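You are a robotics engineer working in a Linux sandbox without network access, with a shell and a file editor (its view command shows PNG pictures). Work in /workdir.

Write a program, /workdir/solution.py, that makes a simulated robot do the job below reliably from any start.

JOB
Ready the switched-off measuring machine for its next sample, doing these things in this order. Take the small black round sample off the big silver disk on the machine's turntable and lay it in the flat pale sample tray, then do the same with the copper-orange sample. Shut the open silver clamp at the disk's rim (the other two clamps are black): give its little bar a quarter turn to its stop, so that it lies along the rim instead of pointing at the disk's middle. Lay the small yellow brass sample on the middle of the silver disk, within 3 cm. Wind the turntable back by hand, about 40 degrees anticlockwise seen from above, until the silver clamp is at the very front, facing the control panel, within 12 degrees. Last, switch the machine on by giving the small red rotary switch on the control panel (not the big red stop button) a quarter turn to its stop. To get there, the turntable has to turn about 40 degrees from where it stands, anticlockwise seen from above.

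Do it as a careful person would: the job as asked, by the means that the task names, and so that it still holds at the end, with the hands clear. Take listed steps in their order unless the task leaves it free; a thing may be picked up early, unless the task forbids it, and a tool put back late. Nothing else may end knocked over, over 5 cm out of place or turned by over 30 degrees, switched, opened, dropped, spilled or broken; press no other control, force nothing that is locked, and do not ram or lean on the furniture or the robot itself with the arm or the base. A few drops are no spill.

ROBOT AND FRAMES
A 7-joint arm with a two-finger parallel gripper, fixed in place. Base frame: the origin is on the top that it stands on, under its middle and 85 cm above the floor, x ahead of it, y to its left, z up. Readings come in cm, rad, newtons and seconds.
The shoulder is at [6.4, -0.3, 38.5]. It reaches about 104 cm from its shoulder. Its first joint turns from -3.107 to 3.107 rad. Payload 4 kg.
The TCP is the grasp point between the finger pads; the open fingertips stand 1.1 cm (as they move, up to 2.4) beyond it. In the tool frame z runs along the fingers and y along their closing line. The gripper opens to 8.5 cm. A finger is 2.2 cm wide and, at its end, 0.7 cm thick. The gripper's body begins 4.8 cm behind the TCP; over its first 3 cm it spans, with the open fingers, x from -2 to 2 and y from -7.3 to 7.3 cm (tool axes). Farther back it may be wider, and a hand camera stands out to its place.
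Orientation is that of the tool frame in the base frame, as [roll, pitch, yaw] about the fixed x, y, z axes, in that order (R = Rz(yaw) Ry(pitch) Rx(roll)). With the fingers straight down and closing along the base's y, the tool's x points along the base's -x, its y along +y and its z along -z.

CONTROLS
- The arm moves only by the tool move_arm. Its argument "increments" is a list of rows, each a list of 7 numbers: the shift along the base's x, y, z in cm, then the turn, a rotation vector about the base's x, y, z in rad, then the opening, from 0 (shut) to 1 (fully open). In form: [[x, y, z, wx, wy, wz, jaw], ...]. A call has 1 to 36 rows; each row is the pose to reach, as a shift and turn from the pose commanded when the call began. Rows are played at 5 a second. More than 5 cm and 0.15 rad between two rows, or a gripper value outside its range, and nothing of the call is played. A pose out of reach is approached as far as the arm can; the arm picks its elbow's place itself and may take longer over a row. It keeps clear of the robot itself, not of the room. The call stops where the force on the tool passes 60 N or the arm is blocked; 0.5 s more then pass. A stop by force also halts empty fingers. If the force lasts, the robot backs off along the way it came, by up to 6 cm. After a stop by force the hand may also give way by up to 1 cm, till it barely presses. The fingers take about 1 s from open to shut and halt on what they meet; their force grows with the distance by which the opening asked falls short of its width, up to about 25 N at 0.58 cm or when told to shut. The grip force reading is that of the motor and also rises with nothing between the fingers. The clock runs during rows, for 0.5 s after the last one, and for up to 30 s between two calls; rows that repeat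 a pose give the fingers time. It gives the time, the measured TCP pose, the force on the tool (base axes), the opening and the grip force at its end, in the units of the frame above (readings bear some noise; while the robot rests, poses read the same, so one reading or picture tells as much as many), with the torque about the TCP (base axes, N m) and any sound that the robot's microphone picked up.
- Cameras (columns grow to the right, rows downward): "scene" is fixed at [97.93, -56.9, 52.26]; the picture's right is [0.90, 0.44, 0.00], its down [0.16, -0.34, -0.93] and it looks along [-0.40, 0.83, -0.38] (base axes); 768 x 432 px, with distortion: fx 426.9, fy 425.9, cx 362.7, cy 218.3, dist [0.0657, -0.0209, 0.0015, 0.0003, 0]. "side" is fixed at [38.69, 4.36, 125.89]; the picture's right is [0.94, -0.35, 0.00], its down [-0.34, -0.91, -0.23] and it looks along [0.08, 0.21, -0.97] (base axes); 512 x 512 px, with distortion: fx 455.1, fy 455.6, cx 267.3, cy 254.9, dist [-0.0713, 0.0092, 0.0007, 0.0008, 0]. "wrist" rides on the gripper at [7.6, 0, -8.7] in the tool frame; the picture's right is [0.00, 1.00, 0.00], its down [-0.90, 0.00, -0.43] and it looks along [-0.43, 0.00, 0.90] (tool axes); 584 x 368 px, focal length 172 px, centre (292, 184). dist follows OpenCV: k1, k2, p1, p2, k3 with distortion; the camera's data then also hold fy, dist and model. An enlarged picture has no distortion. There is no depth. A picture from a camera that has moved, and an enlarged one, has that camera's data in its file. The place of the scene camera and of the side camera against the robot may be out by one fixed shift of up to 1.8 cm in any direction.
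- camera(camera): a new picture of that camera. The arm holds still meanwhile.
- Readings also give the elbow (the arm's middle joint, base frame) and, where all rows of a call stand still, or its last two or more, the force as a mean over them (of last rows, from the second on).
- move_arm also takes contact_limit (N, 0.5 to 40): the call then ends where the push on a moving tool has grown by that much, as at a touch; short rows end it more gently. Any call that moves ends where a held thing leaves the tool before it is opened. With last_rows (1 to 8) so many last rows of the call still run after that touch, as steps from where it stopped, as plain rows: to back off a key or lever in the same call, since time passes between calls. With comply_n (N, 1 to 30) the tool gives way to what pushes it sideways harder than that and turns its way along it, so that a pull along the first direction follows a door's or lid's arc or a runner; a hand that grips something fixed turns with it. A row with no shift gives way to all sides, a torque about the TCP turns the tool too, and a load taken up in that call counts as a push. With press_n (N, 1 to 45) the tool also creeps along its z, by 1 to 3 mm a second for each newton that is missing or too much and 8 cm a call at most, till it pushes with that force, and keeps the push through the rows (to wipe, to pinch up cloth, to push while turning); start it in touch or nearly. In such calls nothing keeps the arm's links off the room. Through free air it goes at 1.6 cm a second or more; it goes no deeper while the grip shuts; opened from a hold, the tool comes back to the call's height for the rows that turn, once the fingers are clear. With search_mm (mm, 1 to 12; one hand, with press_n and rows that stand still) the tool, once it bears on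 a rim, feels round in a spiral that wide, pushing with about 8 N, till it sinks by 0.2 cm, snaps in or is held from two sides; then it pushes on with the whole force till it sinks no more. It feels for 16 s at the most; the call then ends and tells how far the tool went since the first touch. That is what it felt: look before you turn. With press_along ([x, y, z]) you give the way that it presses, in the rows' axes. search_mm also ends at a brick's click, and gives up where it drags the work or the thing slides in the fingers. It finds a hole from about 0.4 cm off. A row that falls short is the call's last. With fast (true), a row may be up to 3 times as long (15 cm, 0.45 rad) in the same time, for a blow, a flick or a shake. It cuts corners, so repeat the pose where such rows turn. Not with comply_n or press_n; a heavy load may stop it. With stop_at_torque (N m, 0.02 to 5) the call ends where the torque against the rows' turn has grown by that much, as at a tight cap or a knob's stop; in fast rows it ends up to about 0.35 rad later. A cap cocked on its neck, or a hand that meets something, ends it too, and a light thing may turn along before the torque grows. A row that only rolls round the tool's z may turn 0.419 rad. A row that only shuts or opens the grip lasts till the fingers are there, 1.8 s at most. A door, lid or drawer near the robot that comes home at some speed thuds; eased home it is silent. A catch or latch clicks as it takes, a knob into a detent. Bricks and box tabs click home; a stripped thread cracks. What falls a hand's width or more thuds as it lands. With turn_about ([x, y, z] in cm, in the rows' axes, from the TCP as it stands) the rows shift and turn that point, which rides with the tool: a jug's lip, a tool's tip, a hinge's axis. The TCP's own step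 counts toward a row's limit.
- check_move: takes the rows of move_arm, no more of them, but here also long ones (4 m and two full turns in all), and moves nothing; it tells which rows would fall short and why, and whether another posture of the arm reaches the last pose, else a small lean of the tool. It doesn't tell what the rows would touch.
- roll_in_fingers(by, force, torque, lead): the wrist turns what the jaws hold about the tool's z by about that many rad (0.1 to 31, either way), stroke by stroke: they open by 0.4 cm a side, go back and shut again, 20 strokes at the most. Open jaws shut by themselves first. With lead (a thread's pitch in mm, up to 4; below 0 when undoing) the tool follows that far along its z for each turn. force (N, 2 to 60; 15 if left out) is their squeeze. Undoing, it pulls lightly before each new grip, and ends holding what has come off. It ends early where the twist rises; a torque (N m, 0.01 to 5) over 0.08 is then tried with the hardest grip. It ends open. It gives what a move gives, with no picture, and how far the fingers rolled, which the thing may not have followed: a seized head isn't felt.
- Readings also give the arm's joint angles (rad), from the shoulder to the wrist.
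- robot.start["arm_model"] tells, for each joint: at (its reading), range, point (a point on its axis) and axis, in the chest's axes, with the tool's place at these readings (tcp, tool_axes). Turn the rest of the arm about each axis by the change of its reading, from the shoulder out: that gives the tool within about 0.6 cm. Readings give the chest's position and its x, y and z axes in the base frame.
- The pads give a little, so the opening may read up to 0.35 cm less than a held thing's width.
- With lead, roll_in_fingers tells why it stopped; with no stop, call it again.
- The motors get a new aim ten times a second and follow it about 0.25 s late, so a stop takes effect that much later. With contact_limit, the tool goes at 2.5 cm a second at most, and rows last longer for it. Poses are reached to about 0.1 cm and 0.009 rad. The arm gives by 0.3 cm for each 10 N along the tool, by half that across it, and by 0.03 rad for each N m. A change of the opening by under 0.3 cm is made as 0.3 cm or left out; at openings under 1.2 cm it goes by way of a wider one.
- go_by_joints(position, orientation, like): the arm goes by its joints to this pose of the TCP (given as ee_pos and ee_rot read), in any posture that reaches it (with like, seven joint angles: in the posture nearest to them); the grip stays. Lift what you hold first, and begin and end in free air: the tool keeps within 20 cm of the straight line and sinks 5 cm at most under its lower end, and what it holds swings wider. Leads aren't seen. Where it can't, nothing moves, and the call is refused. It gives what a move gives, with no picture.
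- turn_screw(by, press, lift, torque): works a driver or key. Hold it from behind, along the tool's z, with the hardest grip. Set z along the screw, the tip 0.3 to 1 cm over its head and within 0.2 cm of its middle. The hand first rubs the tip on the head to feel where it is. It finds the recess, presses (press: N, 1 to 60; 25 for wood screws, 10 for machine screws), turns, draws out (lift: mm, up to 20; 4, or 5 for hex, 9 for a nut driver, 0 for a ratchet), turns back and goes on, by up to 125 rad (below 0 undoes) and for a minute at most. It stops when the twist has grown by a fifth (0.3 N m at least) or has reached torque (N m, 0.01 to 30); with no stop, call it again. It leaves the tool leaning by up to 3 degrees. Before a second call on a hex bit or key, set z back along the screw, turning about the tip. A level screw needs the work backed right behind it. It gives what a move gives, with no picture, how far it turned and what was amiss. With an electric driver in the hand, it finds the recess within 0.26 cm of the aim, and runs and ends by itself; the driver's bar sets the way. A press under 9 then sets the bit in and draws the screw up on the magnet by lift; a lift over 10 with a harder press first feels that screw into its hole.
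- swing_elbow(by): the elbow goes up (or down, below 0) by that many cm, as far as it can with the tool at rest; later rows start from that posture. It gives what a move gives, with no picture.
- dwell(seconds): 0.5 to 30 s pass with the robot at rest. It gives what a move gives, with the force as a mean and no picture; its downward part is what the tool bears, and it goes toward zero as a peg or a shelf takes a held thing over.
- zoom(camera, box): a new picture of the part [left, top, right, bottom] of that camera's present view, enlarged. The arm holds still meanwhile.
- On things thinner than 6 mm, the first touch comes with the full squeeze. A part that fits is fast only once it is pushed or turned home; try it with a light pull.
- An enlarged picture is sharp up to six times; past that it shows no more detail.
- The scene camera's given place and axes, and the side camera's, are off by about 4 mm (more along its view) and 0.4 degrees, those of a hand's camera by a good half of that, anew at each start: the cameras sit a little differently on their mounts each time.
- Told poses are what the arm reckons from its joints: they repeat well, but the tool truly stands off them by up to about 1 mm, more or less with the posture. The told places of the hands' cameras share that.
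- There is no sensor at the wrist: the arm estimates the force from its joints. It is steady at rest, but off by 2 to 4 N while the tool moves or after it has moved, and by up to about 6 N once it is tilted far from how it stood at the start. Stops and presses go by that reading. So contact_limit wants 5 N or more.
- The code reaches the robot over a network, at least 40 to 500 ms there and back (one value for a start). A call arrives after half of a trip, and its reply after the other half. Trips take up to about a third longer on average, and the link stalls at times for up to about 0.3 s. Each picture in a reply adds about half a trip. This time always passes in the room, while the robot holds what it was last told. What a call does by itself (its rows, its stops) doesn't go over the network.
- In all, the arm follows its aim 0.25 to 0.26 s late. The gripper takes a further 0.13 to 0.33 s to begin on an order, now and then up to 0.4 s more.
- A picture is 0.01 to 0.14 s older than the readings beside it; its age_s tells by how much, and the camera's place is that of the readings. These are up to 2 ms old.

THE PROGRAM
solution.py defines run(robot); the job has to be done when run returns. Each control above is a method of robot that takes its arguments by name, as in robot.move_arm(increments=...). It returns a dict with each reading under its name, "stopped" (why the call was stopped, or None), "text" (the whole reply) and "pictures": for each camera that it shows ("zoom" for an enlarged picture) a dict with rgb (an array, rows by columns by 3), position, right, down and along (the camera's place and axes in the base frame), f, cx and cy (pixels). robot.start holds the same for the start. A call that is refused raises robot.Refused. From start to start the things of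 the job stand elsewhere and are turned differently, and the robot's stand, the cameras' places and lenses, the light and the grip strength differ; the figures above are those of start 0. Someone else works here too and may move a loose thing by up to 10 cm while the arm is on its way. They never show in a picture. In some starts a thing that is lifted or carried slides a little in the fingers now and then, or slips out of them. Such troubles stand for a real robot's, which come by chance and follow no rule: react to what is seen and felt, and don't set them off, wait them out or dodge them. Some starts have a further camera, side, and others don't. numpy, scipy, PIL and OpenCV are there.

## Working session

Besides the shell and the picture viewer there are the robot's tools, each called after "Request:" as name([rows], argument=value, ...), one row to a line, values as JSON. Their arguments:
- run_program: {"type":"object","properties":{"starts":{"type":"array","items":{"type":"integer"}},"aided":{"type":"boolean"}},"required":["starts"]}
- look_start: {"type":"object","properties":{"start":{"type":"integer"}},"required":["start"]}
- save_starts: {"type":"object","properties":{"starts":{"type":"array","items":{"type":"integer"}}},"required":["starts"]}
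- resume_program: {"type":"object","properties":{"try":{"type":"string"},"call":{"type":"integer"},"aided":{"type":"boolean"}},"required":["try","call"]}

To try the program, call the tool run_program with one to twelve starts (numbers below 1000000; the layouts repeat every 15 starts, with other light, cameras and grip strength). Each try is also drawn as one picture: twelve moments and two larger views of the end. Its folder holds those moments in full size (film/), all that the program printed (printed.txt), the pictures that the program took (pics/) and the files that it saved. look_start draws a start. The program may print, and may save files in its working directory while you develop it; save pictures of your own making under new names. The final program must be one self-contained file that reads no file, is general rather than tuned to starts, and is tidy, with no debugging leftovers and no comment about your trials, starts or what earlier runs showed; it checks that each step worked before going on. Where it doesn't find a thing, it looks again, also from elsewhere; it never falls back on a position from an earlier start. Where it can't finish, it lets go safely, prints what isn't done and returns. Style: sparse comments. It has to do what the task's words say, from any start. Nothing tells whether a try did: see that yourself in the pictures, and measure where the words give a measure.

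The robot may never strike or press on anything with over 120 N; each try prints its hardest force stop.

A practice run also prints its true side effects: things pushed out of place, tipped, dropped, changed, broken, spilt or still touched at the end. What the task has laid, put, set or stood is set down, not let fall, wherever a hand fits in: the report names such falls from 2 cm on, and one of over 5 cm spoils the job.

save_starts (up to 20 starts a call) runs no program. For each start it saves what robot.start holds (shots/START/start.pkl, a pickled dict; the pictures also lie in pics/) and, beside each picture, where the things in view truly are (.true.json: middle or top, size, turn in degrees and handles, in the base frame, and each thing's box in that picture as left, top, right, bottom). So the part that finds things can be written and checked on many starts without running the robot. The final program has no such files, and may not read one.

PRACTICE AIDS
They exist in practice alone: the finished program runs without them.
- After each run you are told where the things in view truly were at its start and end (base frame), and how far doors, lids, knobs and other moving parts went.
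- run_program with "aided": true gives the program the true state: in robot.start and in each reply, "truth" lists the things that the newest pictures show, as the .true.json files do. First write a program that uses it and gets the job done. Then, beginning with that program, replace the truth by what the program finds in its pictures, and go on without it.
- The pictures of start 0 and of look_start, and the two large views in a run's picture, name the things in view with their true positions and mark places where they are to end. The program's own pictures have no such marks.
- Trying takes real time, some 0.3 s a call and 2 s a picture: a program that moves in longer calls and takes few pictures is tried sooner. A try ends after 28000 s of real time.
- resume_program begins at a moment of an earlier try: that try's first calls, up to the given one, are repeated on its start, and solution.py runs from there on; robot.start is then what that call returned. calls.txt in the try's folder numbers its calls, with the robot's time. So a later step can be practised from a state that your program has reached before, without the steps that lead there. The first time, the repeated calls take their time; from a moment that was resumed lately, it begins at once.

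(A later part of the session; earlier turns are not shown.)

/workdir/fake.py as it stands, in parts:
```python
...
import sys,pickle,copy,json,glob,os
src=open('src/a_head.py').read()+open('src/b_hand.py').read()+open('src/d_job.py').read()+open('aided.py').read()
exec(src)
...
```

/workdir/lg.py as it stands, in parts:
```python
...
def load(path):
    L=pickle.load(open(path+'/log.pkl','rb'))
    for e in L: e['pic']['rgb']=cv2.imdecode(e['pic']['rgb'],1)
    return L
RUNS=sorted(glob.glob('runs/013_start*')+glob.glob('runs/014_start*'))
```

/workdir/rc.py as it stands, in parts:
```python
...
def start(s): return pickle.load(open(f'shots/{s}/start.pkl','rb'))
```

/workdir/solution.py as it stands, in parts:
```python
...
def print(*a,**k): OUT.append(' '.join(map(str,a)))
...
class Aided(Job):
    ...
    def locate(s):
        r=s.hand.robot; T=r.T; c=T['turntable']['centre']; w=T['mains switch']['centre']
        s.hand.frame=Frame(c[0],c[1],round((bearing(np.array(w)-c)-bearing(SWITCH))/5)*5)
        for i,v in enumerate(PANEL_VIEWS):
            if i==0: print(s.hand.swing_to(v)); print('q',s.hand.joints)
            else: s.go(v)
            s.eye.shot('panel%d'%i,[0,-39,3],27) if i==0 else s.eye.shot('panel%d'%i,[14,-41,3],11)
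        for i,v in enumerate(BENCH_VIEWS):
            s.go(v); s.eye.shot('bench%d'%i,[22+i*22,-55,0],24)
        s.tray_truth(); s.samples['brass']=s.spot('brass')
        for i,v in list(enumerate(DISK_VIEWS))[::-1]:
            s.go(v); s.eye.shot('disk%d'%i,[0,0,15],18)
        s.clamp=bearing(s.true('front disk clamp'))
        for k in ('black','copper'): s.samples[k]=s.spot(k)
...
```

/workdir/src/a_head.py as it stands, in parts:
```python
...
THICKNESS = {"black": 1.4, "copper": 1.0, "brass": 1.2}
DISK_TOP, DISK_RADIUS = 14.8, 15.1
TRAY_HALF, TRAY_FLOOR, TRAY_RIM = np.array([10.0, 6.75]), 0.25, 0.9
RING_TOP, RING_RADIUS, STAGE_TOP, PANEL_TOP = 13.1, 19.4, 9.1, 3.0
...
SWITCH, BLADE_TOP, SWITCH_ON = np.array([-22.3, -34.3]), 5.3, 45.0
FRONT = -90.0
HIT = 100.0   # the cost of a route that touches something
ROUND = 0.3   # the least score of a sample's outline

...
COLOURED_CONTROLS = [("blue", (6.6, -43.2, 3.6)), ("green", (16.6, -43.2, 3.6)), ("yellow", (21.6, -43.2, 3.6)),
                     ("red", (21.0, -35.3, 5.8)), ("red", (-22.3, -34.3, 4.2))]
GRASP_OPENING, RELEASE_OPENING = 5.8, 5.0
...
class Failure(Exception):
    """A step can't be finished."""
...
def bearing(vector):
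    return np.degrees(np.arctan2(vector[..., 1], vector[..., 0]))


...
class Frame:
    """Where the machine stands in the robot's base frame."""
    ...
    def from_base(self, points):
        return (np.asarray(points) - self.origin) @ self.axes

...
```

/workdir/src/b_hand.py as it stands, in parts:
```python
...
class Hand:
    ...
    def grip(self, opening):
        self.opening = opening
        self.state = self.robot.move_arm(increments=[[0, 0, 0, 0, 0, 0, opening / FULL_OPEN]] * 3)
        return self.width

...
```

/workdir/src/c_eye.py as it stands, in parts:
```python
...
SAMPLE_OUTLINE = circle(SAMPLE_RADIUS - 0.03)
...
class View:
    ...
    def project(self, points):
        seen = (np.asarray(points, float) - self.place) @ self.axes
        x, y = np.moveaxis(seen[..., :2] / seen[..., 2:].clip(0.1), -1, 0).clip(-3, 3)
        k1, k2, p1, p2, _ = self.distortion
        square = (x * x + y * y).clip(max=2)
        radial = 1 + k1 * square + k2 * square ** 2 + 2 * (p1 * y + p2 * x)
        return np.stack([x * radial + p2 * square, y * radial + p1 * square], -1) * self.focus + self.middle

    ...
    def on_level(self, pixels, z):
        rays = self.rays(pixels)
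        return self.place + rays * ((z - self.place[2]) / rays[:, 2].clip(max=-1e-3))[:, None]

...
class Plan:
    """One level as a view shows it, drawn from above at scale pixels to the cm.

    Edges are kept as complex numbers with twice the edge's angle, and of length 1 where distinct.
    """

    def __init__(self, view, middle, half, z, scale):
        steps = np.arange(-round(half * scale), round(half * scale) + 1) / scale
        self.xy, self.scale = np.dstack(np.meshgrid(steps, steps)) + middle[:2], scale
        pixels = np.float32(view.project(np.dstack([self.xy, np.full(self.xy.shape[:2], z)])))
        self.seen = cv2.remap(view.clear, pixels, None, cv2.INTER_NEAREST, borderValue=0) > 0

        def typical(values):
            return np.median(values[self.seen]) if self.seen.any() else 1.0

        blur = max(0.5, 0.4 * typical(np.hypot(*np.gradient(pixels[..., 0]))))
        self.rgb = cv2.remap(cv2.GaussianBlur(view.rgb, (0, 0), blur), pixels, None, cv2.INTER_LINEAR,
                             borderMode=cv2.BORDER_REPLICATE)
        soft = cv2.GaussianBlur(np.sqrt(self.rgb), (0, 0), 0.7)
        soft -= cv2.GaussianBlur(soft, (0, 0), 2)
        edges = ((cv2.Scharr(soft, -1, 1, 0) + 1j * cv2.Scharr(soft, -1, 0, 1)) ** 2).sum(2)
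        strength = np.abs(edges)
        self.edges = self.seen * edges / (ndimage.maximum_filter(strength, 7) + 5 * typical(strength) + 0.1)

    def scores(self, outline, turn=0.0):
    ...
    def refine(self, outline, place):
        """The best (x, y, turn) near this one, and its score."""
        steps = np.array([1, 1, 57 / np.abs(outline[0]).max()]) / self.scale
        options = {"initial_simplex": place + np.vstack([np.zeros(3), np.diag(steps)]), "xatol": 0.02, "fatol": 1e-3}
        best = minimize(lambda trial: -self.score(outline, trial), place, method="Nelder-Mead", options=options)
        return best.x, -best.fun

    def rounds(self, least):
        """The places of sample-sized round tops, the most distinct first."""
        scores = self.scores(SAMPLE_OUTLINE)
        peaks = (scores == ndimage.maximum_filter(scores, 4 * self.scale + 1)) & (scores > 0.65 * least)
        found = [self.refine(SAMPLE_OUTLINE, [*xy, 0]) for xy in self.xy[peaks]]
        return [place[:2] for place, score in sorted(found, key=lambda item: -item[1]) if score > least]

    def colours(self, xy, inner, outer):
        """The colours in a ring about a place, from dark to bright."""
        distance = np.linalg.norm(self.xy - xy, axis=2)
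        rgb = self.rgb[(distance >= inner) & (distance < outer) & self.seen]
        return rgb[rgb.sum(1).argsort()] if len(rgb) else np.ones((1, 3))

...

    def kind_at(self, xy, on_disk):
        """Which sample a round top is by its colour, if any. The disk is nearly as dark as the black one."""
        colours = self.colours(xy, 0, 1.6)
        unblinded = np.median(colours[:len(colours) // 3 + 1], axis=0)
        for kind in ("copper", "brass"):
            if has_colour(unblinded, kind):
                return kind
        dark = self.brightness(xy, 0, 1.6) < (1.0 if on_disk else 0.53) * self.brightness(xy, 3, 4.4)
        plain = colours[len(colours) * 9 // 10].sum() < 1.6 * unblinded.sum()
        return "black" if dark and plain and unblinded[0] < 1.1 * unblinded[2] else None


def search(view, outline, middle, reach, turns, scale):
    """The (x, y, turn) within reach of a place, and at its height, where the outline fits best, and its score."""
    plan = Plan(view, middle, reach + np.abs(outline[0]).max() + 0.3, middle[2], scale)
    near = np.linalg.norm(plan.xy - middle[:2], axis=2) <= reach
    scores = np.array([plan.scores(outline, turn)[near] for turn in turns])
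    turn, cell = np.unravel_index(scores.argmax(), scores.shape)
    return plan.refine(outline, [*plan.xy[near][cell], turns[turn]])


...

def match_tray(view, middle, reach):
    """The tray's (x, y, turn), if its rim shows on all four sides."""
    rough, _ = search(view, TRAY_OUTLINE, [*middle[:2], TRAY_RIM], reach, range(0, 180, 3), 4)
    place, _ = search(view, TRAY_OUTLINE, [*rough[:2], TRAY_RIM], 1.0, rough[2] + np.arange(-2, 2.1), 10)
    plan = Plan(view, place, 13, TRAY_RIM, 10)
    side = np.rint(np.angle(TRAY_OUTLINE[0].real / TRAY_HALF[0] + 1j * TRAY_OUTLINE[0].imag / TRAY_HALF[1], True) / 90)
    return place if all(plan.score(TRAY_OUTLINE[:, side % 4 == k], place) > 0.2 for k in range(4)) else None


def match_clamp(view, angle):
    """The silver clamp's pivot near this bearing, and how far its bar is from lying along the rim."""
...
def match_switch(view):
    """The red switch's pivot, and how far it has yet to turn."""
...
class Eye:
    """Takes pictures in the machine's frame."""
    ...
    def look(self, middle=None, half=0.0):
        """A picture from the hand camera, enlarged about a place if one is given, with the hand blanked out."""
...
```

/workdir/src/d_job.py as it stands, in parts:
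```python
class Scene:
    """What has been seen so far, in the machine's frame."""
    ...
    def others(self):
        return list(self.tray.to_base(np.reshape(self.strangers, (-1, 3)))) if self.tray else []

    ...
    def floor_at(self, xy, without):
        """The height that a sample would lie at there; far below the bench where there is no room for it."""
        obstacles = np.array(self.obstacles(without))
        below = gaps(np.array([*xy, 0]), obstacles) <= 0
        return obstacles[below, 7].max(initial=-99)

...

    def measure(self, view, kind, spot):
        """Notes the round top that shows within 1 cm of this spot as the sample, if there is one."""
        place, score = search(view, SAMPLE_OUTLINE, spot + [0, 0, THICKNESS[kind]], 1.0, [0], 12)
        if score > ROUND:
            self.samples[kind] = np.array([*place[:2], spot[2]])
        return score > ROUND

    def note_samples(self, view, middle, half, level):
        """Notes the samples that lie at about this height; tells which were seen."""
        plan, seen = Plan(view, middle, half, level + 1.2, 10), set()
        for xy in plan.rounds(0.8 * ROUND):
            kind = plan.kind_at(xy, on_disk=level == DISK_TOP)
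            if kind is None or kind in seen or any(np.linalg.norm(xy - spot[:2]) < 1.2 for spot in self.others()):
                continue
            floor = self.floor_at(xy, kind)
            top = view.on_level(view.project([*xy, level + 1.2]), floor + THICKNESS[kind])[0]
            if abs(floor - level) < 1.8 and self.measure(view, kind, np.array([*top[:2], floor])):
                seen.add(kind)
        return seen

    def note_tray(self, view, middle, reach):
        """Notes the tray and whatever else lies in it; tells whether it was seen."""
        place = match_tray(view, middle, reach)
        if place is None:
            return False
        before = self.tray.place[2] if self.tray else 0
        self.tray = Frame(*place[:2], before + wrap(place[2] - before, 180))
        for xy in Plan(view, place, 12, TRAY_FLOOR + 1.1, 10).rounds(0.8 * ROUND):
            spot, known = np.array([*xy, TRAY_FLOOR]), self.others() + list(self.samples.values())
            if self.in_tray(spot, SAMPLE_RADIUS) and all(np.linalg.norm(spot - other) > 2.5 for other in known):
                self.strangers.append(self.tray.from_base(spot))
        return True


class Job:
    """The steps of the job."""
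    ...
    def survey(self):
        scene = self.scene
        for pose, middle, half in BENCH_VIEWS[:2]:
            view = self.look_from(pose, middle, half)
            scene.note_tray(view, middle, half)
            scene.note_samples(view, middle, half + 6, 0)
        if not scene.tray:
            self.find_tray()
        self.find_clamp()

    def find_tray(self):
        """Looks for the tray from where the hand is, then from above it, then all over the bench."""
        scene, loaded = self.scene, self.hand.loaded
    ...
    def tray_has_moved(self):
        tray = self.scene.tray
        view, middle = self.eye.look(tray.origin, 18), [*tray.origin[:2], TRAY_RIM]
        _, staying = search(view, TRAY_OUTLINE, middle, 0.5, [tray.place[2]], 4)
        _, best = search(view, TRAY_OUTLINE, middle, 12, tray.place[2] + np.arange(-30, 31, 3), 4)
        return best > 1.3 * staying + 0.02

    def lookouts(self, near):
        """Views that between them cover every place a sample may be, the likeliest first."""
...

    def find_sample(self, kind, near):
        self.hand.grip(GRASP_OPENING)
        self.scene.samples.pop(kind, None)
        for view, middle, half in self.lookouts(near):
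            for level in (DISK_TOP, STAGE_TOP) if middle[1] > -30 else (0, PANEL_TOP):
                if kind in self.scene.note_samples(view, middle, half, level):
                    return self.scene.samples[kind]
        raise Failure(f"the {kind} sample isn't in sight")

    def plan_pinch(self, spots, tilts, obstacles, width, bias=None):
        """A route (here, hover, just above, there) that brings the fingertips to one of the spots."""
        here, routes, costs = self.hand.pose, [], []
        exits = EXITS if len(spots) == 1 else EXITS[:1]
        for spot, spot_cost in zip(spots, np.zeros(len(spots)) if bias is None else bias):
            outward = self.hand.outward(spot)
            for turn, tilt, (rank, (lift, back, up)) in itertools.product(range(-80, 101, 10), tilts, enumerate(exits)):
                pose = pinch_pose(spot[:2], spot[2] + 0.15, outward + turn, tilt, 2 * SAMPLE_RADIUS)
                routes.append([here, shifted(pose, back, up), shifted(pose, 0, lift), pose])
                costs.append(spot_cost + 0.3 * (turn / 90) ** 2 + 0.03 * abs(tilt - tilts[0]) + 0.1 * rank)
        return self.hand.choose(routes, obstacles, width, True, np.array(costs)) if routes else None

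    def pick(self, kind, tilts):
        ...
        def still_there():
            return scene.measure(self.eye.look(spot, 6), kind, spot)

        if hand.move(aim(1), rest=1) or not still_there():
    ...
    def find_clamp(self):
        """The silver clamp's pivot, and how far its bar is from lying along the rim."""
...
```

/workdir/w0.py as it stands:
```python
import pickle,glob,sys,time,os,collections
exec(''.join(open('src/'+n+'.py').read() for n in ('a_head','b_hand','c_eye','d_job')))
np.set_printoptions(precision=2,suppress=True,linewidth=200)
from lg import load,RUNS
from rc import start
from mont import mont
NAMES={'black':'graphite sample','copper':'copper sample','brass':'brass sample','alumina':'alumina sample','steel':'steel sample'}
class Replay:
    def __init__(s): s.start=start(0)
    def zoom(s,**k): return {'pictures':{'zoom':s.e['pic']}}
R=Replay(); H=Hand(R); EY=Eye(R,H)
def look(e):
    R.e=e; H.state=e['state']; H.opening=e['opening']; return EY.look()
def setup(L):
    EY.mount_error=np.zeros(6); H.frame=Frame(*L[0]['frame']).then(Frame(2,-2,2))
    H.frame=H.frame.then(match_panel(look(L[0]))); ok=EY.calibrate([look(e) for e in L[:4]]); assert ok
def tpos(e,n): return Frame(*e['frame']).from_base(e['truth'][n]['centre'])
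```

```bash
cd /workdir && python3 - <<'E'
s=open('src/c_eye.py').read()
s=s.replace('''    Edges are kept as complex numbers with twice the edge's angle, and of length 1 where distinct.
    """

    def __init__(self, view, middle, half, z, scale):''','''    Edges are kept as complex numbers with twice the edge's angle, and of length 1 where distinct.
    A crisp plan leaves out soft shadows, and faint edges beside strong ones.
    """

    def __init__(self, view, middle, half, z, scale, crisp=False):''')
s=s.replace('''        soft -= cv2.GaussianBlur(soft, (0, 0), 2)
''','''        if crisp:
            soft -= cv2.GaussianBlur(soft, (0, 0), 2)
''')
s=s.replace('''        self.edges = self.seen * edges / (ndimage.maximum_filter(strength, 7) + 5 * typical(strength) + 0.1)
''','''        nearby, grain = ndimage.maximum_filter(strength, 7 if crisp else 3), (5 if crisp else 2) * typical(strength)
        self.edges = self.seen * edges / (nearby + grain + 0.1)
''')
s=s.replace("def search(view, outline, middle, reach, turns, scale):","def search(view, outline, middle, reach, turns, scale, crisp=False):").replace("middle[2], scale)\n","middle[2], scale, crisp)\n")
s=s.replace("range(0, 180, 3), 4)","range(0, 180, 3), 4, crisp=True)").replace("np.arange(-2, 2.1), 10)","np.arange(-2, 2.1), 10, crisp=True)").replace("Plan(view, place, 13, TRAY_RIM, 10)","Plan(view, place, 13, TRAY_RIM, 10, crisp=True)")
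a=s.index("    def rounds"); b=s.index("    def colours")
s=s[:a]+'''    def rounds(self):
        """The places of sample-sized round tops that are in full view."""
        scores = self.scores(SAMPLE_OUTLINE)
        peaks = (scores == ndimage.maximum_filter(scores, 4 * self.scale + 1)) & (scores > 0.8 * ROUND)
        peaks &= ndimage.uniform_filter(np.float32(self.seen), 4 * self.scale + 1, mode="constant") > 0.85
        found = [self.refine(SAMPLE_OUTLINE, [*xy, 0]) for xy in self.xy[peaks]]
        return [place[:2] for place, score in found if score > ROUND]

'''+s[b:]
s=s.replace("def kind_at(self, xy, on_disk):","def kind_at(self, xy):").replace("(1.0 if on_disk else 0.53)","(1.0 if np.linalg.norm(xy) < DISK_RADIUS else 0.55)").replace("< 1.6 * unblinded.sum()","< 1.5 * unblinded.sum()").replace("unblinded[0] < 1.1 * unblinded[2]","unblinded[0] < 1.05 * unblinded[2]")
s=s.replace('''def match_tray(''','''def match_round(view, spot, thickness):
    """The round top within 1 cm of a spot: the spot under it, and its score."""
    place, score = search(view, SAMPLE_OUTLINE, spot + [0, 0, thickness], 1.0, [0], 12)
    return np.array([*place[:2], spot[2]]), score


def match_tray(''')
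open('src/c_eye.py','w').write(s)

s=open('src/d_job.py').read()
a=s.index("    def measure("); b=s.index("    def note_tray")
s=s[:a]+'''    def sightings(self, view, middle, half):
        """What looks like a sample in this part of the view, as (weight, kind, spot), the surest first."""
        found = []
        for level in (DISK_TOP, STAGE_TOP) if middle[1] > -30 else (0, PANEL_TOP):
            plan = Plan(view, middle, half, level + 1.2, 10)
            for xy in plan.rounds():
                kind = plan.kind_at(xy)
                floor = self.floor_at(xy, kind)
                if kind and abs(floor - level) < 1.8 and all(np.linalg.norm(xy - at[:2]) > 1.2 for at in self.others()):
                    top = view.on_level(view.project([*xy, level + 1.2]), floor + THICKNESS[kind])[0]
                    spot, score = match_round(view, np.array([*top[:2], floor]), THICKNESS[kind])
                    found.append(((score - (0.3 if kind == "black" else 0.1)) / 0.28, kind, spot))
        return sorted(found, key=lambda sighting: -sighting[0])

    def note_coloured(self, sightings):
        self.samples.update({kind: spot for weight, kind, spot in sightings[::-1] if kind != "black" and weight > 1})

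'''+s[b:]
s=s.replace(".rounds(0.8 * ROUND)",".rounds()")
s=s.replace("scene.note_samples(view, middle, half + 6, 0)","scene.note_coloured(scene.sightings(view, middle, half + 6))")
s=s.replace('''        self.find_clamp()

    def find_tray''','''        self.find_clamp()
        self.find_sample("copper", np.array([0, 0, DISK_TOP]))

    def find_tray''')
s=s.replace("0.5, [tray.place[2]], 4)","0.5, [tray.place[2]], 4, crisp=True)").replace("np.arange(-30, 31, 3), 4)","np.arange(-30, 31, 3), 4, crisp=True)")
a=s.index("    def find_sample("); b=s.index("    def plan_pinch")
s=s[:a]+'''    def find_sample(self, kind, near):
        """Looks till the sample is seen clearly once, or less clearly in the same place from several sides."""
        scene, sightings = self.scene, []
        self.hand.grip(GRASP_OPENING)
        scene.samples.pop(kind, None)
        for view, middle, half in self.lookouts(near):
            latest = scene.sightings(view, middle, half)
            scene.note_coloured(latest)
            latest = [(weight, spot) for weight, seen, spot in latest if seen == kind]
            sightings += latest
            for _, spot in latest:
                if sum(weight for weight, other in sightings if np.linalg.norm(other - spot) < 0.6) > 1:
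                    scene.samples[kind] = spot
                    return spot
        raise Failure(f"the {kind} sample isn't in sight")

'''+s[b:]
s=s.replace('''            return scene.measure(self.eye.look(spot, 6), kind, spot)
''','''            seen, score = match_round(self.eye.look(spot, 6), spot, THICKNESS[kind])
            if score > ROUND:
                scene.samples[kind] = seen
            return score > ROUND
''')
open('src/d_job.py','w').write(s)
s=open('src/a_head.py').read()
s=s.replace("ROUND = 0.3 ","ROUND = 0.34").replace("HIT = 100.0   #","HIT = 100.0   #")
open('src/a_head.py','w').write(s)
E
cat > spy.py <<'E'


import pickle, time, traceback, builtins
np.set_printoptions(precision=2,suppress=True,linewidth=200)
OUT=[]; PICS=[]
def log(*a): OUT.append(' '.join(map(str,a)))
class Spy:
    def __init__(s,robot): s.r=robot; s.start=robot.start; s.Refused=robot.Refused; s.job=None; s.T={t['name']:t for t in robot.start.get('truth',[])}; s.n=0
    def __getattr__(s,name):
        def call(**k):
            o=getattr(s.r,name)(**k); h=s.job.hand; s.n+=1
            s.T.update({t['name']:t for t in o.get('truth',[])})
            if o.get('stopped'): log('   STOP',s.n,name,o['stopped'][:90],h.frame.from_base(o['ee_pos']),o.get('grip_width'),o.get('clock'))
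            for l in o['text'].split('\n'):
                if 'sound' in l or 'heard' in l: log('   SOUND',l,o.get('clock'))
            for cam,p in (o.get('pictures') or {}).items():
                q=dict(p); q['rgb']=cv2.imencode('.png',p['rgb'])[1]
                PICS.append(dict(pic=q,n=s.n,tag=STACK[-1] if STACK else '',cam=k.get('camera'),truth=dict(s.T),state={a:b for a,b in h.state.items() if a not in('pictures','truth','text','arm_model')},frame=h.frame.place,opening=h.opening,err=s.job.eye.mount_error))
            return o
        return call
STACK=[]; SPY=[]
def short(v):
    if isinstance(v,Frame): return 'Frame%s'%np.array(v.place)
    if isinstance(v,(list,tuple)): return '('+','.join(short(a) for a in v[:5])+')'
    if isinstance(v,np.ndarray): return str(v if v.ndim==1 else v[-1])
    if isinstance(v,float): return '%.2f'%v
    return str(v) if isinstance(v,(str,int,bool,np.bool_,type(None))) else '.'
def traced(f,name,nargs):
    def g(*a,**k):
        STACK.append(name); t=time.time()
        try: r=f(*a,**k)
        finally: STACK.pop()
        log(' '*len(STACK)+name,*[short(x) for x in a[1:1+nargs]],'->',short(r),'#%d t=%s (%.1fs)'%(SPY[0].n,SPY[0].job.hand.state['clock'],time.time()-t)); return r
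    return g
for _n,_a in dict(spot_machine=0,locate=0,survey=0,find_tray=0,tray_has_moved=0,find_sample=2,plan_pinch=0,pick=1,set_down=1,lies_in_tray=1,lies_on_disk=1,transfer=1,find_clamp=0,find_switch=0,push_turntable=1,twist=0,withdraw=0).items(): setattr(Job,_n,traced(getattr(Job,_n),_n,_a))
Scene.sightings=traced(Scene.sightings,'sightings',0); Eye.calibrate=traced(Eye.calibrate,'calibrate',0)
match_tray=traced(match_tray,'match_tray',0)
_mr=match_round
def match_round(*a):
    r=_mr(*a)
    if STACK[-1]=='pick': log('    round',r[0],'%.2f'%r[1])
    return r
_init=Job.__init__
def _spied(s,robot): robot.job=s; _init(s,robot)
Job.__init__=_spied
_run=run
def run(robot):
    spy=Spy(robot); SPY[:]=[spy]; OUT.clear(); PICS.clear(); STACK.clear()
    try: _run(spy)
    except Exception: log(traceback.format_exc()); print(traceback.format_exc()[-600:])
    j=spy.job; log('frame',np.array(j.hand.frame.place),j.eye.mount_error,'strangers',j.scene.strangers,'samples',j.scene.samples)
    pickle.dump(PICS,open('log.pkl','wb')); open('log.txt','w').write('\n'.join(OUT)+'\n')
E
cat > build.sh <<'E'
#!/bin/sh
cd /workdir; cat src/a_head.py src/b_hand.py src/c_eye.py src/d_job.py > final.py
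if [ "$1" = final ]; then cp final.py solution.py; else cat final.py spy.py > solution.py; fi
python3 -m py_compile solution.py
E
chmod +x build.sh; ./build.sh
cat > w6.py <<'E'
from w0 import *
import w0
from multiprocessing import Pool
cv2.setNumThreads(1)
def one(r):
    L=load(r); setup(L); out=collections.defaultdict(list); msgs=[f'{r[-7:]} {np.subtract(H.frame.place,L[0]["frame"])} {EY.mount_error}']
    old=search; last=[]
    def spy(*a,**k): r=old(*a,**k); last.append(r[1]); return r
    w0.search=spy
    for i,e in enumerate(L):
        if e['cam']!='wrist': continue
        v=look(e); ondisk=v.place[1]>-30; T=dict(L[8]['truth'],**e['truth'])
        if e['tag']=='clamp':
            t=tpos(e,'front disk clamp'); m=match_clamp(v,bearing(t)+8)
            out['clamp'].append((last[-1],*((9,99) if m is None else (np.linalg.norm(m[0]-t[:2]),abs(m[1]-e['truth']['front disk clamp']['now'])))))
            m=match_clamp(v,bearing(t)-24); out['noclamp'].append((last[-1],m is not None))
        if e['tag']=='switch':
            m=match_switch(v); out['switch'].append((last[-1],*((9,99) if m is None else (np.linalg.norm(m[0]-SWITCH),abs(m[1]-90+e['truth']['mains switch']['now'])))))
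        if not e['tag'].startswith(('disk','find','bench','panel0')): continue
        true={k:Frame(*e['frame']).from_base(T[n]['centre']) for k,n in NAMES.items() if n in T}
        mid=np.zeros(3) if ondisk else v.on_level([292,184],0)[0]
        for w,k,s in Scene().sightings(v,mid,21 if ondisk else 28):
            d=np.linalg.norm(s[:2]-true[k][:2]); out[('' if d<1 else '~')+k+str(ondisk)].append((w,d))
            if d>1 and w>.4: msgs.append(f'FALSE {r[-7:]} {i} {k} {w:.2f} {s}')
    w0.search=old
    return out,msgs
G=collections.defaultdict(list)
with Pool(2) as p:
    for o,m in p.imap(one,RUNS):
        print(*m,sep='\n')
        for k,a in o.items(): G[k]+=a
for k,a in sorted(G.items()): a=np.array(a,float); print(k,len(a),'min',a.min(0),'med',np.median(a,0),'max',a.max(0))
E
time python3 w6.py
```

```text
_start0 [ 0.03 -0.09 -0.05] [-0.14  0.01 -0.02  0.01 -0.15  0.08]
start13 [-0.01 -0.17 -0.28] [ 0.06  0.27 -0.14 -0.02 -0.2   0.26]
FALSE start13 0 brass 0.97 [ 20.13 -43.86   3.8 ]
start16 [ 0.09 -0.08  0.01] [ 0.11 -0.02 -0.02  0.09 -0.15  0.12]
FALSE start16 0 brass 0.97 [ 20.24 -43.89   3.8 ]
FALSE start16 3 brass 0.74 [ 21.12 -44.67   3.8 ]
FALSE start16 4 brass 0.81 [ 23.9  -34.77   3.  ]
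start17 [ 0.15 -0.18 -0.09] [-0.08  0.14  0.1   0.13  0.08 -0.07]
FALSE start17 0 brass 0.80 [ 20.29 -43.89   3.8 ]
start18 [ 0.   -0.14  0.22] [-0.06  0.07  0.09 -0.01  0.06  0.14]
FALSE start18 3 brass 0.68 [ 21.2  -44.64   3.8 ]
start19 [-0.06  0.09 -0.15] [-0.06  0.08  0.07  0.01  0.01 -0.01]
FALSE start19 0 brass 0.99 [ 20.15 -43.87   3.8 ]
FALSE start19 3 brass 0.82 [ 21.1  -44.63   3.8 ]
start20 [-0.16  0.21 -0.03] [-0.02  0.02 -0.1   0.06  0.24  0.04]
FALSE start20 0 brass 0.82 [ 20.28 -43.92   3.8 ]
start21 [-0.02  0.02 -0.13] [-0.11  0.04  0.24 -0.04 -0.16  0.03]
FALSE start21 0 brass 0.81 [ 20.14 -43.9    3.8 ]
start22 [ 0.02 -0.22  0.  ] [-0.04 -0.04 -0.58  0.05 -0.04 -0.  ]
start23 [ 0.06  0.21 -0.03] [-0.22 -0.01  0.58 -0.02 -0.03 -0.15]
FALSE start23 0 brass 0.83 [ 20.11 -43.86   3.8 ]
start24 [0.16 0.08 0.05] [ 0.02  0.03 -0.46 -0.03 -0.2   0.06]
start25 [ 0.11  0.11 -0.17] [ 0.05 -0.04  0.    0.14 -0.13  0.01]
FALSE start25 0 brass 0.90 [ 20.21 -43.9    3.8 ]
FALSE start25 3 brass 0.82 [ 21.25 -44.69   3.8 ]
start26 [ 0.06 -0.04 -0.19] [-0.09 -0.01 -0.04 -0.11  0.    0.48]
FALSE start26 0 brass 0.85 [ 20.2  -43.86   3.8 ]
FALSE start26 3 brass 0.70 [ 21.02 -44.08   3.8 ]
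start27 [-0.21  0.03  0.19] [ 0.12  0.1   0.12 -0.01 -0.02 -0.04]
blackFalse 27 min [1.36 0.07] med [1.7  0.14] max [2.   0.41]
blackTrue 56 min [0.79 0.02] med [1.18 0.13] max [1.45 0.34]
brassFalse 38 min [2.35 0.01] med [2.7  0.08] max [2.99 0.22]
brassTrue 13 min [2.21 0.06] med [2.31 0.2 ] max [2.97 0.33]
clamp 52 min [0.47 0.03 0.01] med [0.6  0.19 0.51] max [0.67 0.33 1.47]
copperFalse 13 min [2.1  0.06] med [2.56 0.12] max [2.69 0.21]
copperTrue 70 min [1.54 0.01] med [2.15 0.17] max [2.67 0.45]
noclamp 52 min [0.29 0.  ] med [0.34 0.  ] max [0.45 0.  ]
switch 26 min [0.55 0.02 0.01] med [0.59 0.14 0.23] max [0.63 0.24 1.08]
~blackTrue 1 min [ 0.15 64.97] med [ 0.15 64.97] max [ 0.15 64.97]
~brassFalse 15 min [0.68 5.76] med [ 0.82 19.83] max [ 0.99 35.33]
real	1m1.497s
user	1m56.189s
sys	0m2.787s
```

```bash
cd /workdir && python3 - <<'E'
s=open('src/d_job.py').read()
s=s.replace('''        found = []
        for level''','''        found, lookalikes = [], self.others() + [place for _, place in COLOURED_CONTROLS]
        for level''')
s=s.replace("all(np.linalg.norm(xy - at[:2]) > 1.2 for at in self.others()):","all(np.linalg.norm(xy - at[:2]) > 3.3 for at in lookalikes):")
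s=s.replace('''found.append(((score - (0.3 if kind == "black" else 0.1)) / 0.28, kind, spot))''','''found.append(((score - ROUND) / (SURELY_ROUND - ROUND), kind, spot))''')
open('src/d_job.py','w').write(s)
s=open('src/a_head.py').read()
s=s.replace("ROUND = 0.34  # the least score of a sample's outline","ROUND, SURELY_ROUND = 0.33, 0.57  # scores of a sample's outline").replace("HIT = 100.0   #","HIT = 100.0  #")
open('src/a_head.py','w').write(s)
E
grep -n "ROUND" src/a_head.py; ./build.sh
```

```text
29:ROUND, SURELY_ROUND = 0.33, 0.57  # scores of a sample's outline
```

Request:
run_program(starts=[22,17], aided=true)

```text
start 22: the program ran to its end; ended at 315 s after 148 calls; force stops 0; side effects: none; picture: runs/016_start22/film.png
truly, at the start (base frame, cm): graphite sample middle [36.8, 60.0, 15.5], turned 0.0 degrees; sample tray middle [64.6, 0.0, 0.5], turned 105.0 degrees; copper sample middle [34.7, 69.9, 15.3], turned 114.0 degrees; front disk clamp middle [25.9, 48.1, 15.2], turned to 90.0 degrees (shut 0.0, open 90.0); brass sample middle [81.1, 0.8, 0.6], turned -119.0 degrees; middle of the circular disk top [36.8, 60.0, 14.8], turned -40.0 degrees; turntable middle [36.8, 60.0, 11.2], turned to -40.0 degrees (shut 0.0, open 360.0); mains switch middle [14.5, 25.7, 4.0], turned to 0.0 degrees (shut 0.0, open 90.0); arm head middle [17.0, 65.3, 44.2], slid to 0.0 (shut 0.0, open 7.2); blue air hose middle [-6.4, 49.7, 19.7]; red air hose middle [-7.3, 51.9, 20.0]; black trigger lead middle [20.5, 63.0, 59.9]; grey probe lead middle [19.9, 64.1, 63.9]; grey shutter lead middle [19.8, 65.4, 63.2]; white probe cable middle [-7.4, 56.5, 17.6]; arm carriage middle [6.0, 75.3, 49.8], slid to 0.0 (shut 0.0, open 13.8)
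truly, at the end (base frame, cm): graphite sample middle [64.7, 4.2, 1.0], turned -78.0 degrees; sample tray middle [64.6, 0.0, 0.5], turned 105.0 degrees; copper sample middle [62.4, -0.6, 0.8], turned 76.0 degrees; front disk clamp middle [36.7, 43.8, 15.2], turned to 0.0 degrees (shut 0.0, open 90.0); brass sample middle [36.9, 59.9, 15.4], turned 5.0 degrees; middle of the circular disk top [36.9, 60.0, 14.8], turned 2.0 degrees; turntable middle [36.9, 60.0, 11.2], turned to 1.6 degrees (shut 0.0, open 360.0); mains switch middle [14.5, 25.7, 4.0], turned to 90.0 degrees (shut 0.0, open 90.0); jog right key middle [37.2, 17.2, 3.5], slid to -0.0 (shut 0.0, open 0.2); jog down key middle [33.6, 15.4, 3.5], slid to -0.0 (shut 0.0, open 0.2); jog up key middle [33.6, 19.3, 3.5], slid to -0.0 (shut 0.0, open 0.2); home key middle [43.5, 16.8, 3.5], slid to -0.0 (shut 0.0, open 0.2); jog left key middle [30.0, 17.2, 3.5], slid to -0.0 (shut 0.0, open 0.2); zero key middle [48.5, 16.8, 3.5], slid to -0.0 (shut 0.0, open 0.2); speed dial middle [23.8, 18.7, 4.0], turned to 60.0 degrees (shut 0.0, open 120.0); measure key middle [53.5, 16.8, 3.5], slid to -0.0 (shut 0.0, open 0.2)
truly, parts that move: front disk clamp turns from 0 (shut) to 90 (open) degrees: 90 at the start, -0 to 90 on the way, 0 at the end; turntable turns from 0 (shut) to 360 (open) degrees: -40 at the start, -40 to 1.6 on the way, 1.6 at the end; mains switch turns from 0 (shut) to 90 (open) degrees: 0 at the start, 0 to 90 on the way, 90 at the end; arm head slides from 0 (shut) to 72 (open) mm: 0 at the start, 0 to 0 on the way, 0 at the end; arm carriage slides from 0 (shut) to 138 (open) mm: 0 at the start, 0 to 0 on the way, 0 at the end; jog right key slides from 0 (shut) to 2 (open) mm: -0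 at the start, -0 to -0 on the way, -0 at the end; jog down key slides from 0 (shut) to 2 (open) mm: -0 at the start, -0 to -0 on the way, -0 at the end; jog up key slides from 0 (shut) to 2 (open) mm: -0 at the start, -0 to -0 on the way, -0 at the end

start 17: the program ran to its end; ended at 363 s after 170 calls; force stops 0; side effects: none; picture: runs/016_start17/film.png
truly, at the start (base frame, cm): graphite sample middle [41.8, 60.0, 15.5], turned 0.0 degrees; sample tray middle [81.7, 10.0, 0.5], turned -102.0 degrees; copper sample middle [40.6, 71.3, 15.3], turned 52.0 degrees; front disk clamp middle [30.9, 48.1, 15.2], turned to 90.0 degrees (shut 0.0, open 90.0); brass sample middle [52.3, -3.8, 0.6], turned 98.0 degrees; middle of the circular disk top [41.8, 60.0, 14.8], turned -40.0 degrees; turntable middle [41.8, 60.0, 11.2], turned to -40.0 degrees (shut 0.0, open 360.0); mains switch middle [19.5, 25.7, 4.0], turned to 0.0 degrees (shut 0.0, open 90.0); black sensor lead middle [50.0, 58.0, 38.5]; black filter lead middle [50.6, 59.2, 39.1]; black trigger lead middle [25.5, 63.0, 59.9]; sensor drum middle [56.0, 59.7, 29.1], turned to 0.0 degrees (shut 0.0, open 10.0); jog up key middle [38.6, 19.3, 3.5], slid to -0.0 (shut 0.0, open 0.2); arm head middle [22.0, 65.3, 44.2], slid to 0.0 (shut 0.0, open 7.2); jog left key middle [35.0, 17.2, 3.5], slid to -0.0 (shut 0.0, open 0.2); jog right key middle [42.2, 17.2, 3.5], slid to -0.0 (shut 0.0, open 0.2)
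truly, at the end (base frame, cm): graphite sample middle [82.2, 6.8, 1.0], turned -65.0 degrees; sample tray middle [81.7, 10.0, 0.5], turned -102.0 degrees; copper sample middle [78.3, 5.7, 0.8], turned -22.0 degrees; front disk clamp middle [41.9, 43.8, 15.2], turned to 0.0 degrees (shut 0.0, open 90.0); brass sample middle [42.0, 60.1, 15.4], turned 160.0 degrees; middle of the circular disk top [41.9, 60.0, 14.8], turned 2.0 degrees; turntable middle [41.9, 60.0, 11.2], turned to 2.3 degrees (shut 0.0, open 360.0); mains switch middle [19.5, 25.7, 4.0], turned to 90.0 degrees (shut 0.0, open 90.0); jog right key middle [42.2, 17.2, 3.5], slid to -0.0 (shut 0.0, open 0.2); jog down key middle [38.6, 15.4, 3.5], slid to -0.0 (shut 0.0, open 0.2); jog up key middle [38.6, 19.3, 3.5], slid to -0.0 (shut 0.0, open 0.2); home key middle [48.5, 16.8, 3.5], slid to -0.0 (shut 0.0, open 0.2); jog left key middle [35.0, 17.2, 3.5], slid to -0.0 (shut 0.0, open 0.2); zero key middle [53.5, 16.8, 3.5], slid to -0.0 (shut 0.0, open 0.2); speed dial middle [28.8, 18.7, 4.0], turned to 60.0 degrees (shut 0.0, open 120.0); measure key middle [58.5, 16.8, 3.5], slid to -0.0 (shut 0.0, open 0.2)
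truly, parts that move: front disk clamp turns from 0 (shut) to 90 (open) degrees: 90 at the start, -0 to 90 on the way, 0 at the end; turntable turns from 0 (shut) to 360 (open) degrees: -40 at the start, -40 to 2.3 on the way, 2.3 at the end; mains switch turns from 0 (shut) to 90 (open) degrees: 0 at the start, 0 to 90 on the way, 90 at the end; sensor drum turns from 0 (shut) to 10 (open) degrees: 0 at the start, 0 to 0 on the way, 0 at the end; jog up key slides from 0 (shut) to 2 (open) mm: -0 at the start, -0 to -0 on the way, -0 at the end; arm head slides from 0 (shut) to 72 (open) mm: 0 at the start, 0 to 0 on the way, 0 at the end; jog left key slides from 0 (shut) to 2 (open) mm: -0 at the start, -0 to -0 on the way, -0 at the end; jog right key slides from 0 (shut) to 2 (open) mm: -0 at the start, -0 to -0 on the way, -0 at the end
```

```bash
cd /workdir && cat runs/016_start22/log.txt | cut -c1-190; grep -E "STOP|SOUND|find_sample|pick|plan" runs/016_start17/log.txt | cut -c1-190
```

```text
 spot_machine -> Frame[37.01 60.08 -0.07] #0 t=0.0 (0.1s)
 calibrate -> True #12 t=22.7 (0.5s)
locate -> None #12 t=22.7 (8.5s)
 match_tray -> [ 27.73 -59.91 105.17] #14 t=24.6 (0.7s)
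 sightings -> () #14 t=24.6 (0.7s)
 match_tray -> [ 27.77 -59.94 105.15] #16 t=28.3 (0.6s)
 sightings -> ((2.19,brass,[ 44.2 -59.2   0. ])) #16 t=28.3 (0.5s)
 find_clamp -> ([-10.89 -12.01],89.97) #18 t=33.8 (2.2s)
  sightings -> ((1.60,copper,[-2.14  9.67 14.8 ]),(1.39,black,[ 0.   -0.15 14.8 ])) #22 t=43.2 (0.2s)
 find_sample copper [ 0.   0.  14.8] -> [-2.14  9.67 14.8 ] #22 t=43.2 (3.3s)
survey -> None #22 t=43.2 (10.4s)
  sightings -> ((1.49,copper,[-2.14  9.63 14.8 ]),(1.42,black,[-0.03 -0.18 14.8 ])) #25 t=46.1 (0.3s)
 find_sample black [ 0.   0.  14.8] -> [-0.03 -0.18 14.8 ] #25 t=46.1 (1.4s)
 lies_in_tray black -> False #25 t=46.1 (0.0s)
  plan_pinch -> [ 0.02 -1.19 17.23 92.77 50.  ] #25 t=46.1 (0.2s)
    round [ 0.03 -0.11 14.8 ] 0.66
    round [ 0.05 -0.12 14.8 ] 0.79
 pick black -> True #32 t=59.2 (5.2s)
  match_tray -> [ 27.75 -59.89 105.21] #36 t=67.2 (0.5s)
 find_tray -> None #36 t=67.2 (0.9s)
 plan_pinch -> [ 26.69 -56.01   2.68  13.99  49.91] #36 t=67.2 (0.4s)
  tray_has_moved -> False #39 t=73.9 (0.7s)
   STOP 40 move_arm stopped in row 20: the force on the tool changed by as much as was asked; the commanded po [ 26.67 -56.02   2.7 ] 3.92 78.9
 set_down black -> None #42 t=82.9 (6.2s)
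  sightings -> ((1.96,brass,[ 44.18 -59.09   0.  ]),(1.72,black,[ 27.8  -55.73   0.25])) #46 t=93.9 (0.4s)
 find_sample black [ 27.66 -55.77   0.25] -> [ 27.8  -55.73   0.25] #46 t=93.9 (4.0s)
   match_tray -> [ 27.73 -59.9  105.14] #47 t=93.9 (0.5s)
  find_tray -> None #47 t=93.9 (1.0s)
 lies_in_tray black -> True #47 t=93.9 (1.0s)
transfer black -> None #47 t=93.9 (22.7s)
  sightings -> ((1.60,copper,[-2.13  9.63 14.8 ])) #51 t=104.8 (0.2s)
 find_sample copper [-2.14  9.63 14.8 ] -> [-2.13  9.63 14.8 ] #51 t=104.8 (3.4s)
 lies_in_tray copper -> False #51 t=104.8 (0.0s)
  plan_pinch -> [-1.94  8.25 17.02 97.62 60.  ] #51 t=104.8 (0.2s)
    round [-2.07  9.7  14.8 ] 0.71
    round [-2.03  9.78 14.8 ] 0.75
 pick copper -> True #58 t=117.9 (5.3s)
  match_tray -> [ 27.44 -60.   105.17] #62 t=126.8 (0.5s)
 find_tray -> None #62 t=126.8 (1.1s)
 plan_pinch -> [ 24.79 -61.73   2.47  59.31  60.28] #62 t=126.8 (0.2s)
  tray_has_moved -> False #65 t=133.5 (0.7s)
   STOP 66 move_arm stopped in row 21: the force on the tool changed by as much as was asked; the commanded po [ 24.85 -61.82   2.57] 3.83 138.6
 set_down copper -> None #68 t=142.6 (6.1s)
  sightings -> ((1.82,black,[ 27.76 -55.73   0.25]),(1.76,copper,[ 25.56 -60.52   0.25])) #72 t=155.2 (0.3s)
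 find_sample copper [ 25.56 -60.62   0.25] -> [ 25.56 -60.52   0.25] #72 t=155.2 (4.3s)
   match_tray -> [ 27.7  -59.91 105.14] #73 t=155.2 (0.5s)
  find_tray -> None #73 t=155.2 (1.0s)
 lies_in_tray copper -> True #73 t=155.2 (1.0s)
transfer copper -> None #73 t=155.2 (25.2s)
find_clamp -> ([-10.84 -12.01],90.04) #75 t=161.5 (2.0s)
twist -> None #82 t=180.5 (7.1s)
find_clamp -> ([-10.89 -12.02],-0.75) #84 t=184.4 (1.6s)
  sightings -> ((2.15,brass,[ 44.26 -59.23   0.  ])) #88 t=192.6 (0.2s)
 find_sample brass [ 44.18 -59.09   0.  ] -> [ 44.26 -59.23   0.  ] #88 t=192.6 (3.2s)
 lies_on_disk brass -> False #88 t=192.6 (0.0s)
  plan_pinch -> [ 43.59 -59.35   2.55  10.47  42.  ] #88 t=192.6 (0.2s)
    round [ 44.21 -59.21   0.  ] 0.72
    round [ 44.26 -59.19   0.  ] 0.89
 pick brass -> True #95 t=205.8 (4.6s)
 plan_pinch -> [ 0.05 -1.08 17.2  92.82 51.88] #97 t=213.7 (0.2s)
   STOP 100 move_arm stopped in row 20: the force on the tool changed by as much as was asked; the commanded po [ 0.03 -1.12 17.47] 3.92 223.5
 set_down brass -> None #102 t=227.3 (4.9s)
  sightings -> ((1.74,brass,[-0.16 -0.25 14.8 ])) #106 t=236.7 (0.2s)
 find_sample brass [-0.02 -0.04 14.8 ] -> [-0.16 -0.25 14.8 ] #106 t=236.7 (3.1s)
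 lies_on_disk brass -> True #106 t=236.7 (0.0s)
transfer brass -> None #106 t=236.7 (19.0s)
find_clamp -> ([-10.9  -12.01],-1.31) #109 t=244.8 (2.7s)
push_turntable 20 -> None #129 t=277.6 (12.6s)
find_clamp -> ([ -0.08 -16.31],0.13) #132 t=283.3 (2.2s)
find_switch -> ([-22.27 -34.41],90.41) #135 t=288.1 (1.7s)
twist -> None #142 t=306.8 (6.4s)
find_switch -> ([-22.18 -34.38],0.99) #145 t=311.2 (2.0s)
withdraw -> None #146 t=315.0 (1.0s)
frame [36.75 59.81 -0.03] [-0.17 -0.02 -0.57  0.04 -0.01 -0.01] strangers [array([ 6.11, -3.06,  0.25]), array([3.14, 3.18, 0.25])] samples {'black': array([ 27.8 , -55.73,   0.25]), 'copper
 find_sample copper [ 0.   0.  14.8] -> [-1.38 11.17 14.8 ] #22 t=46.5 (3.3s)
 find_sample black [ 0.   0.  14.8] -> [-0.15 -0.06 14.8 ] #25 t=49.8 (1.5s)
  plan_pinch -> [-0.16 -1.07 17.23 89.17 50.  ] #25 t=49.8 (0.2s)
 pick black -> True #32 t=64.1 (5.4s)
 plan_pinch -> [ 39.26 -53.56   2.68  25.09  49.91] #36 t=71.1 (0.4s)
   STOP 40 move_arm stopped in row 20: the force on the tool changed by as much as was asked; the commanded po [ 39.29 -53.5    2.74] 3.9 83.6
 find_sample black [ 40.22 -53.07   0.25] -> [ 40.42 -53.18   0.25] #46 t=98.7 (3.9s)
 find_sample copper [-1.37 11.13 14.8 ] -> [-1.4  11.16 14.8 ] #51 t=109.5 (3.6s)
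  plan_pinch -> [-1.3   9.77 17.02 94.13 60.  ] #51 t=109.5 (0.2s)
 pick copper -> True #58 t=123.8 (5.8s)
 plan_pinch -> [ 34.49 -54.61   2.48  14.5   59.87] #62 t=131.2 (0.1s)
   STOP 66 move_arm stopped in row 19: the force on the tool changed by as much as was asked; the commanded po [ 34.52 -54.62   2.76] 3.71 143.4
 find_sample copper [ 35.88 -54.27   0.25] -> [ 36.54 -54.32   0.25] #73 t=159.6 (3.7s)
 find_sample brass [ 10.46 -63.9    0.  ] -> [ 10.46 -63.89   0.  ] #89 t=199.1 (3.2s)
  plan_pinch -> [  9.98 -64.37   2.55  45.09  42.  ] #89 t=199.1 (0.2s)
 pick brass -> True #96 t=213.5 (4.8s)
   STOP 97 move_arm stopped in row 7: the held thing left the tool; the commanded pose is now the measured one [  3.14 -47.47  14.7 ] 0.0 215.6
   SOUND heard: thud 215.6
 find_sample brass [  3.44 -47.02   0.  ] -> [  4.59 -53.66   0.  ] #100 t=220.2 (2.2s)
  plan_pinch -> [  4.34 -54.3    2.55  68.78  42.  ] #100 t=220.2 (0.2s)
   STOP 107 move_arm stopped in row 8: the held thing left the tool; the commanded pose is now the measured one [  2.58 -58.79   7.88] 2.5 234.9
 pick brass -> False #108 t=236.3 (5.6s)
 find_sample brass [  4.59 -53.66   0.  ] -> [  3.56 -56.39   0.  ] #111 t=241.4 (2.2s)
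  plan_pinch -> [  3.39 -57.05   2.55  75.11  42.  ] #111 t=241.4 (0.2s)
 pick brass -> True #118 t=256.4 (5.3s)
 plan_pinch -> [-0.01 -0.69 17.35 89.09 42.11] #119 t=259.9 (0.2s)
   STOP 122 move_arm stopped in row 20: the force on the tool changed by as much as was asked; the commanded po [-0.03 -0.66 17.4 ] 3.9 270.2
 find_sample brass [-0.02  0.02 14.8 ] -> [ 0.03 -0.08 14.8 ] #128 t=282.3 (2.9s)
```

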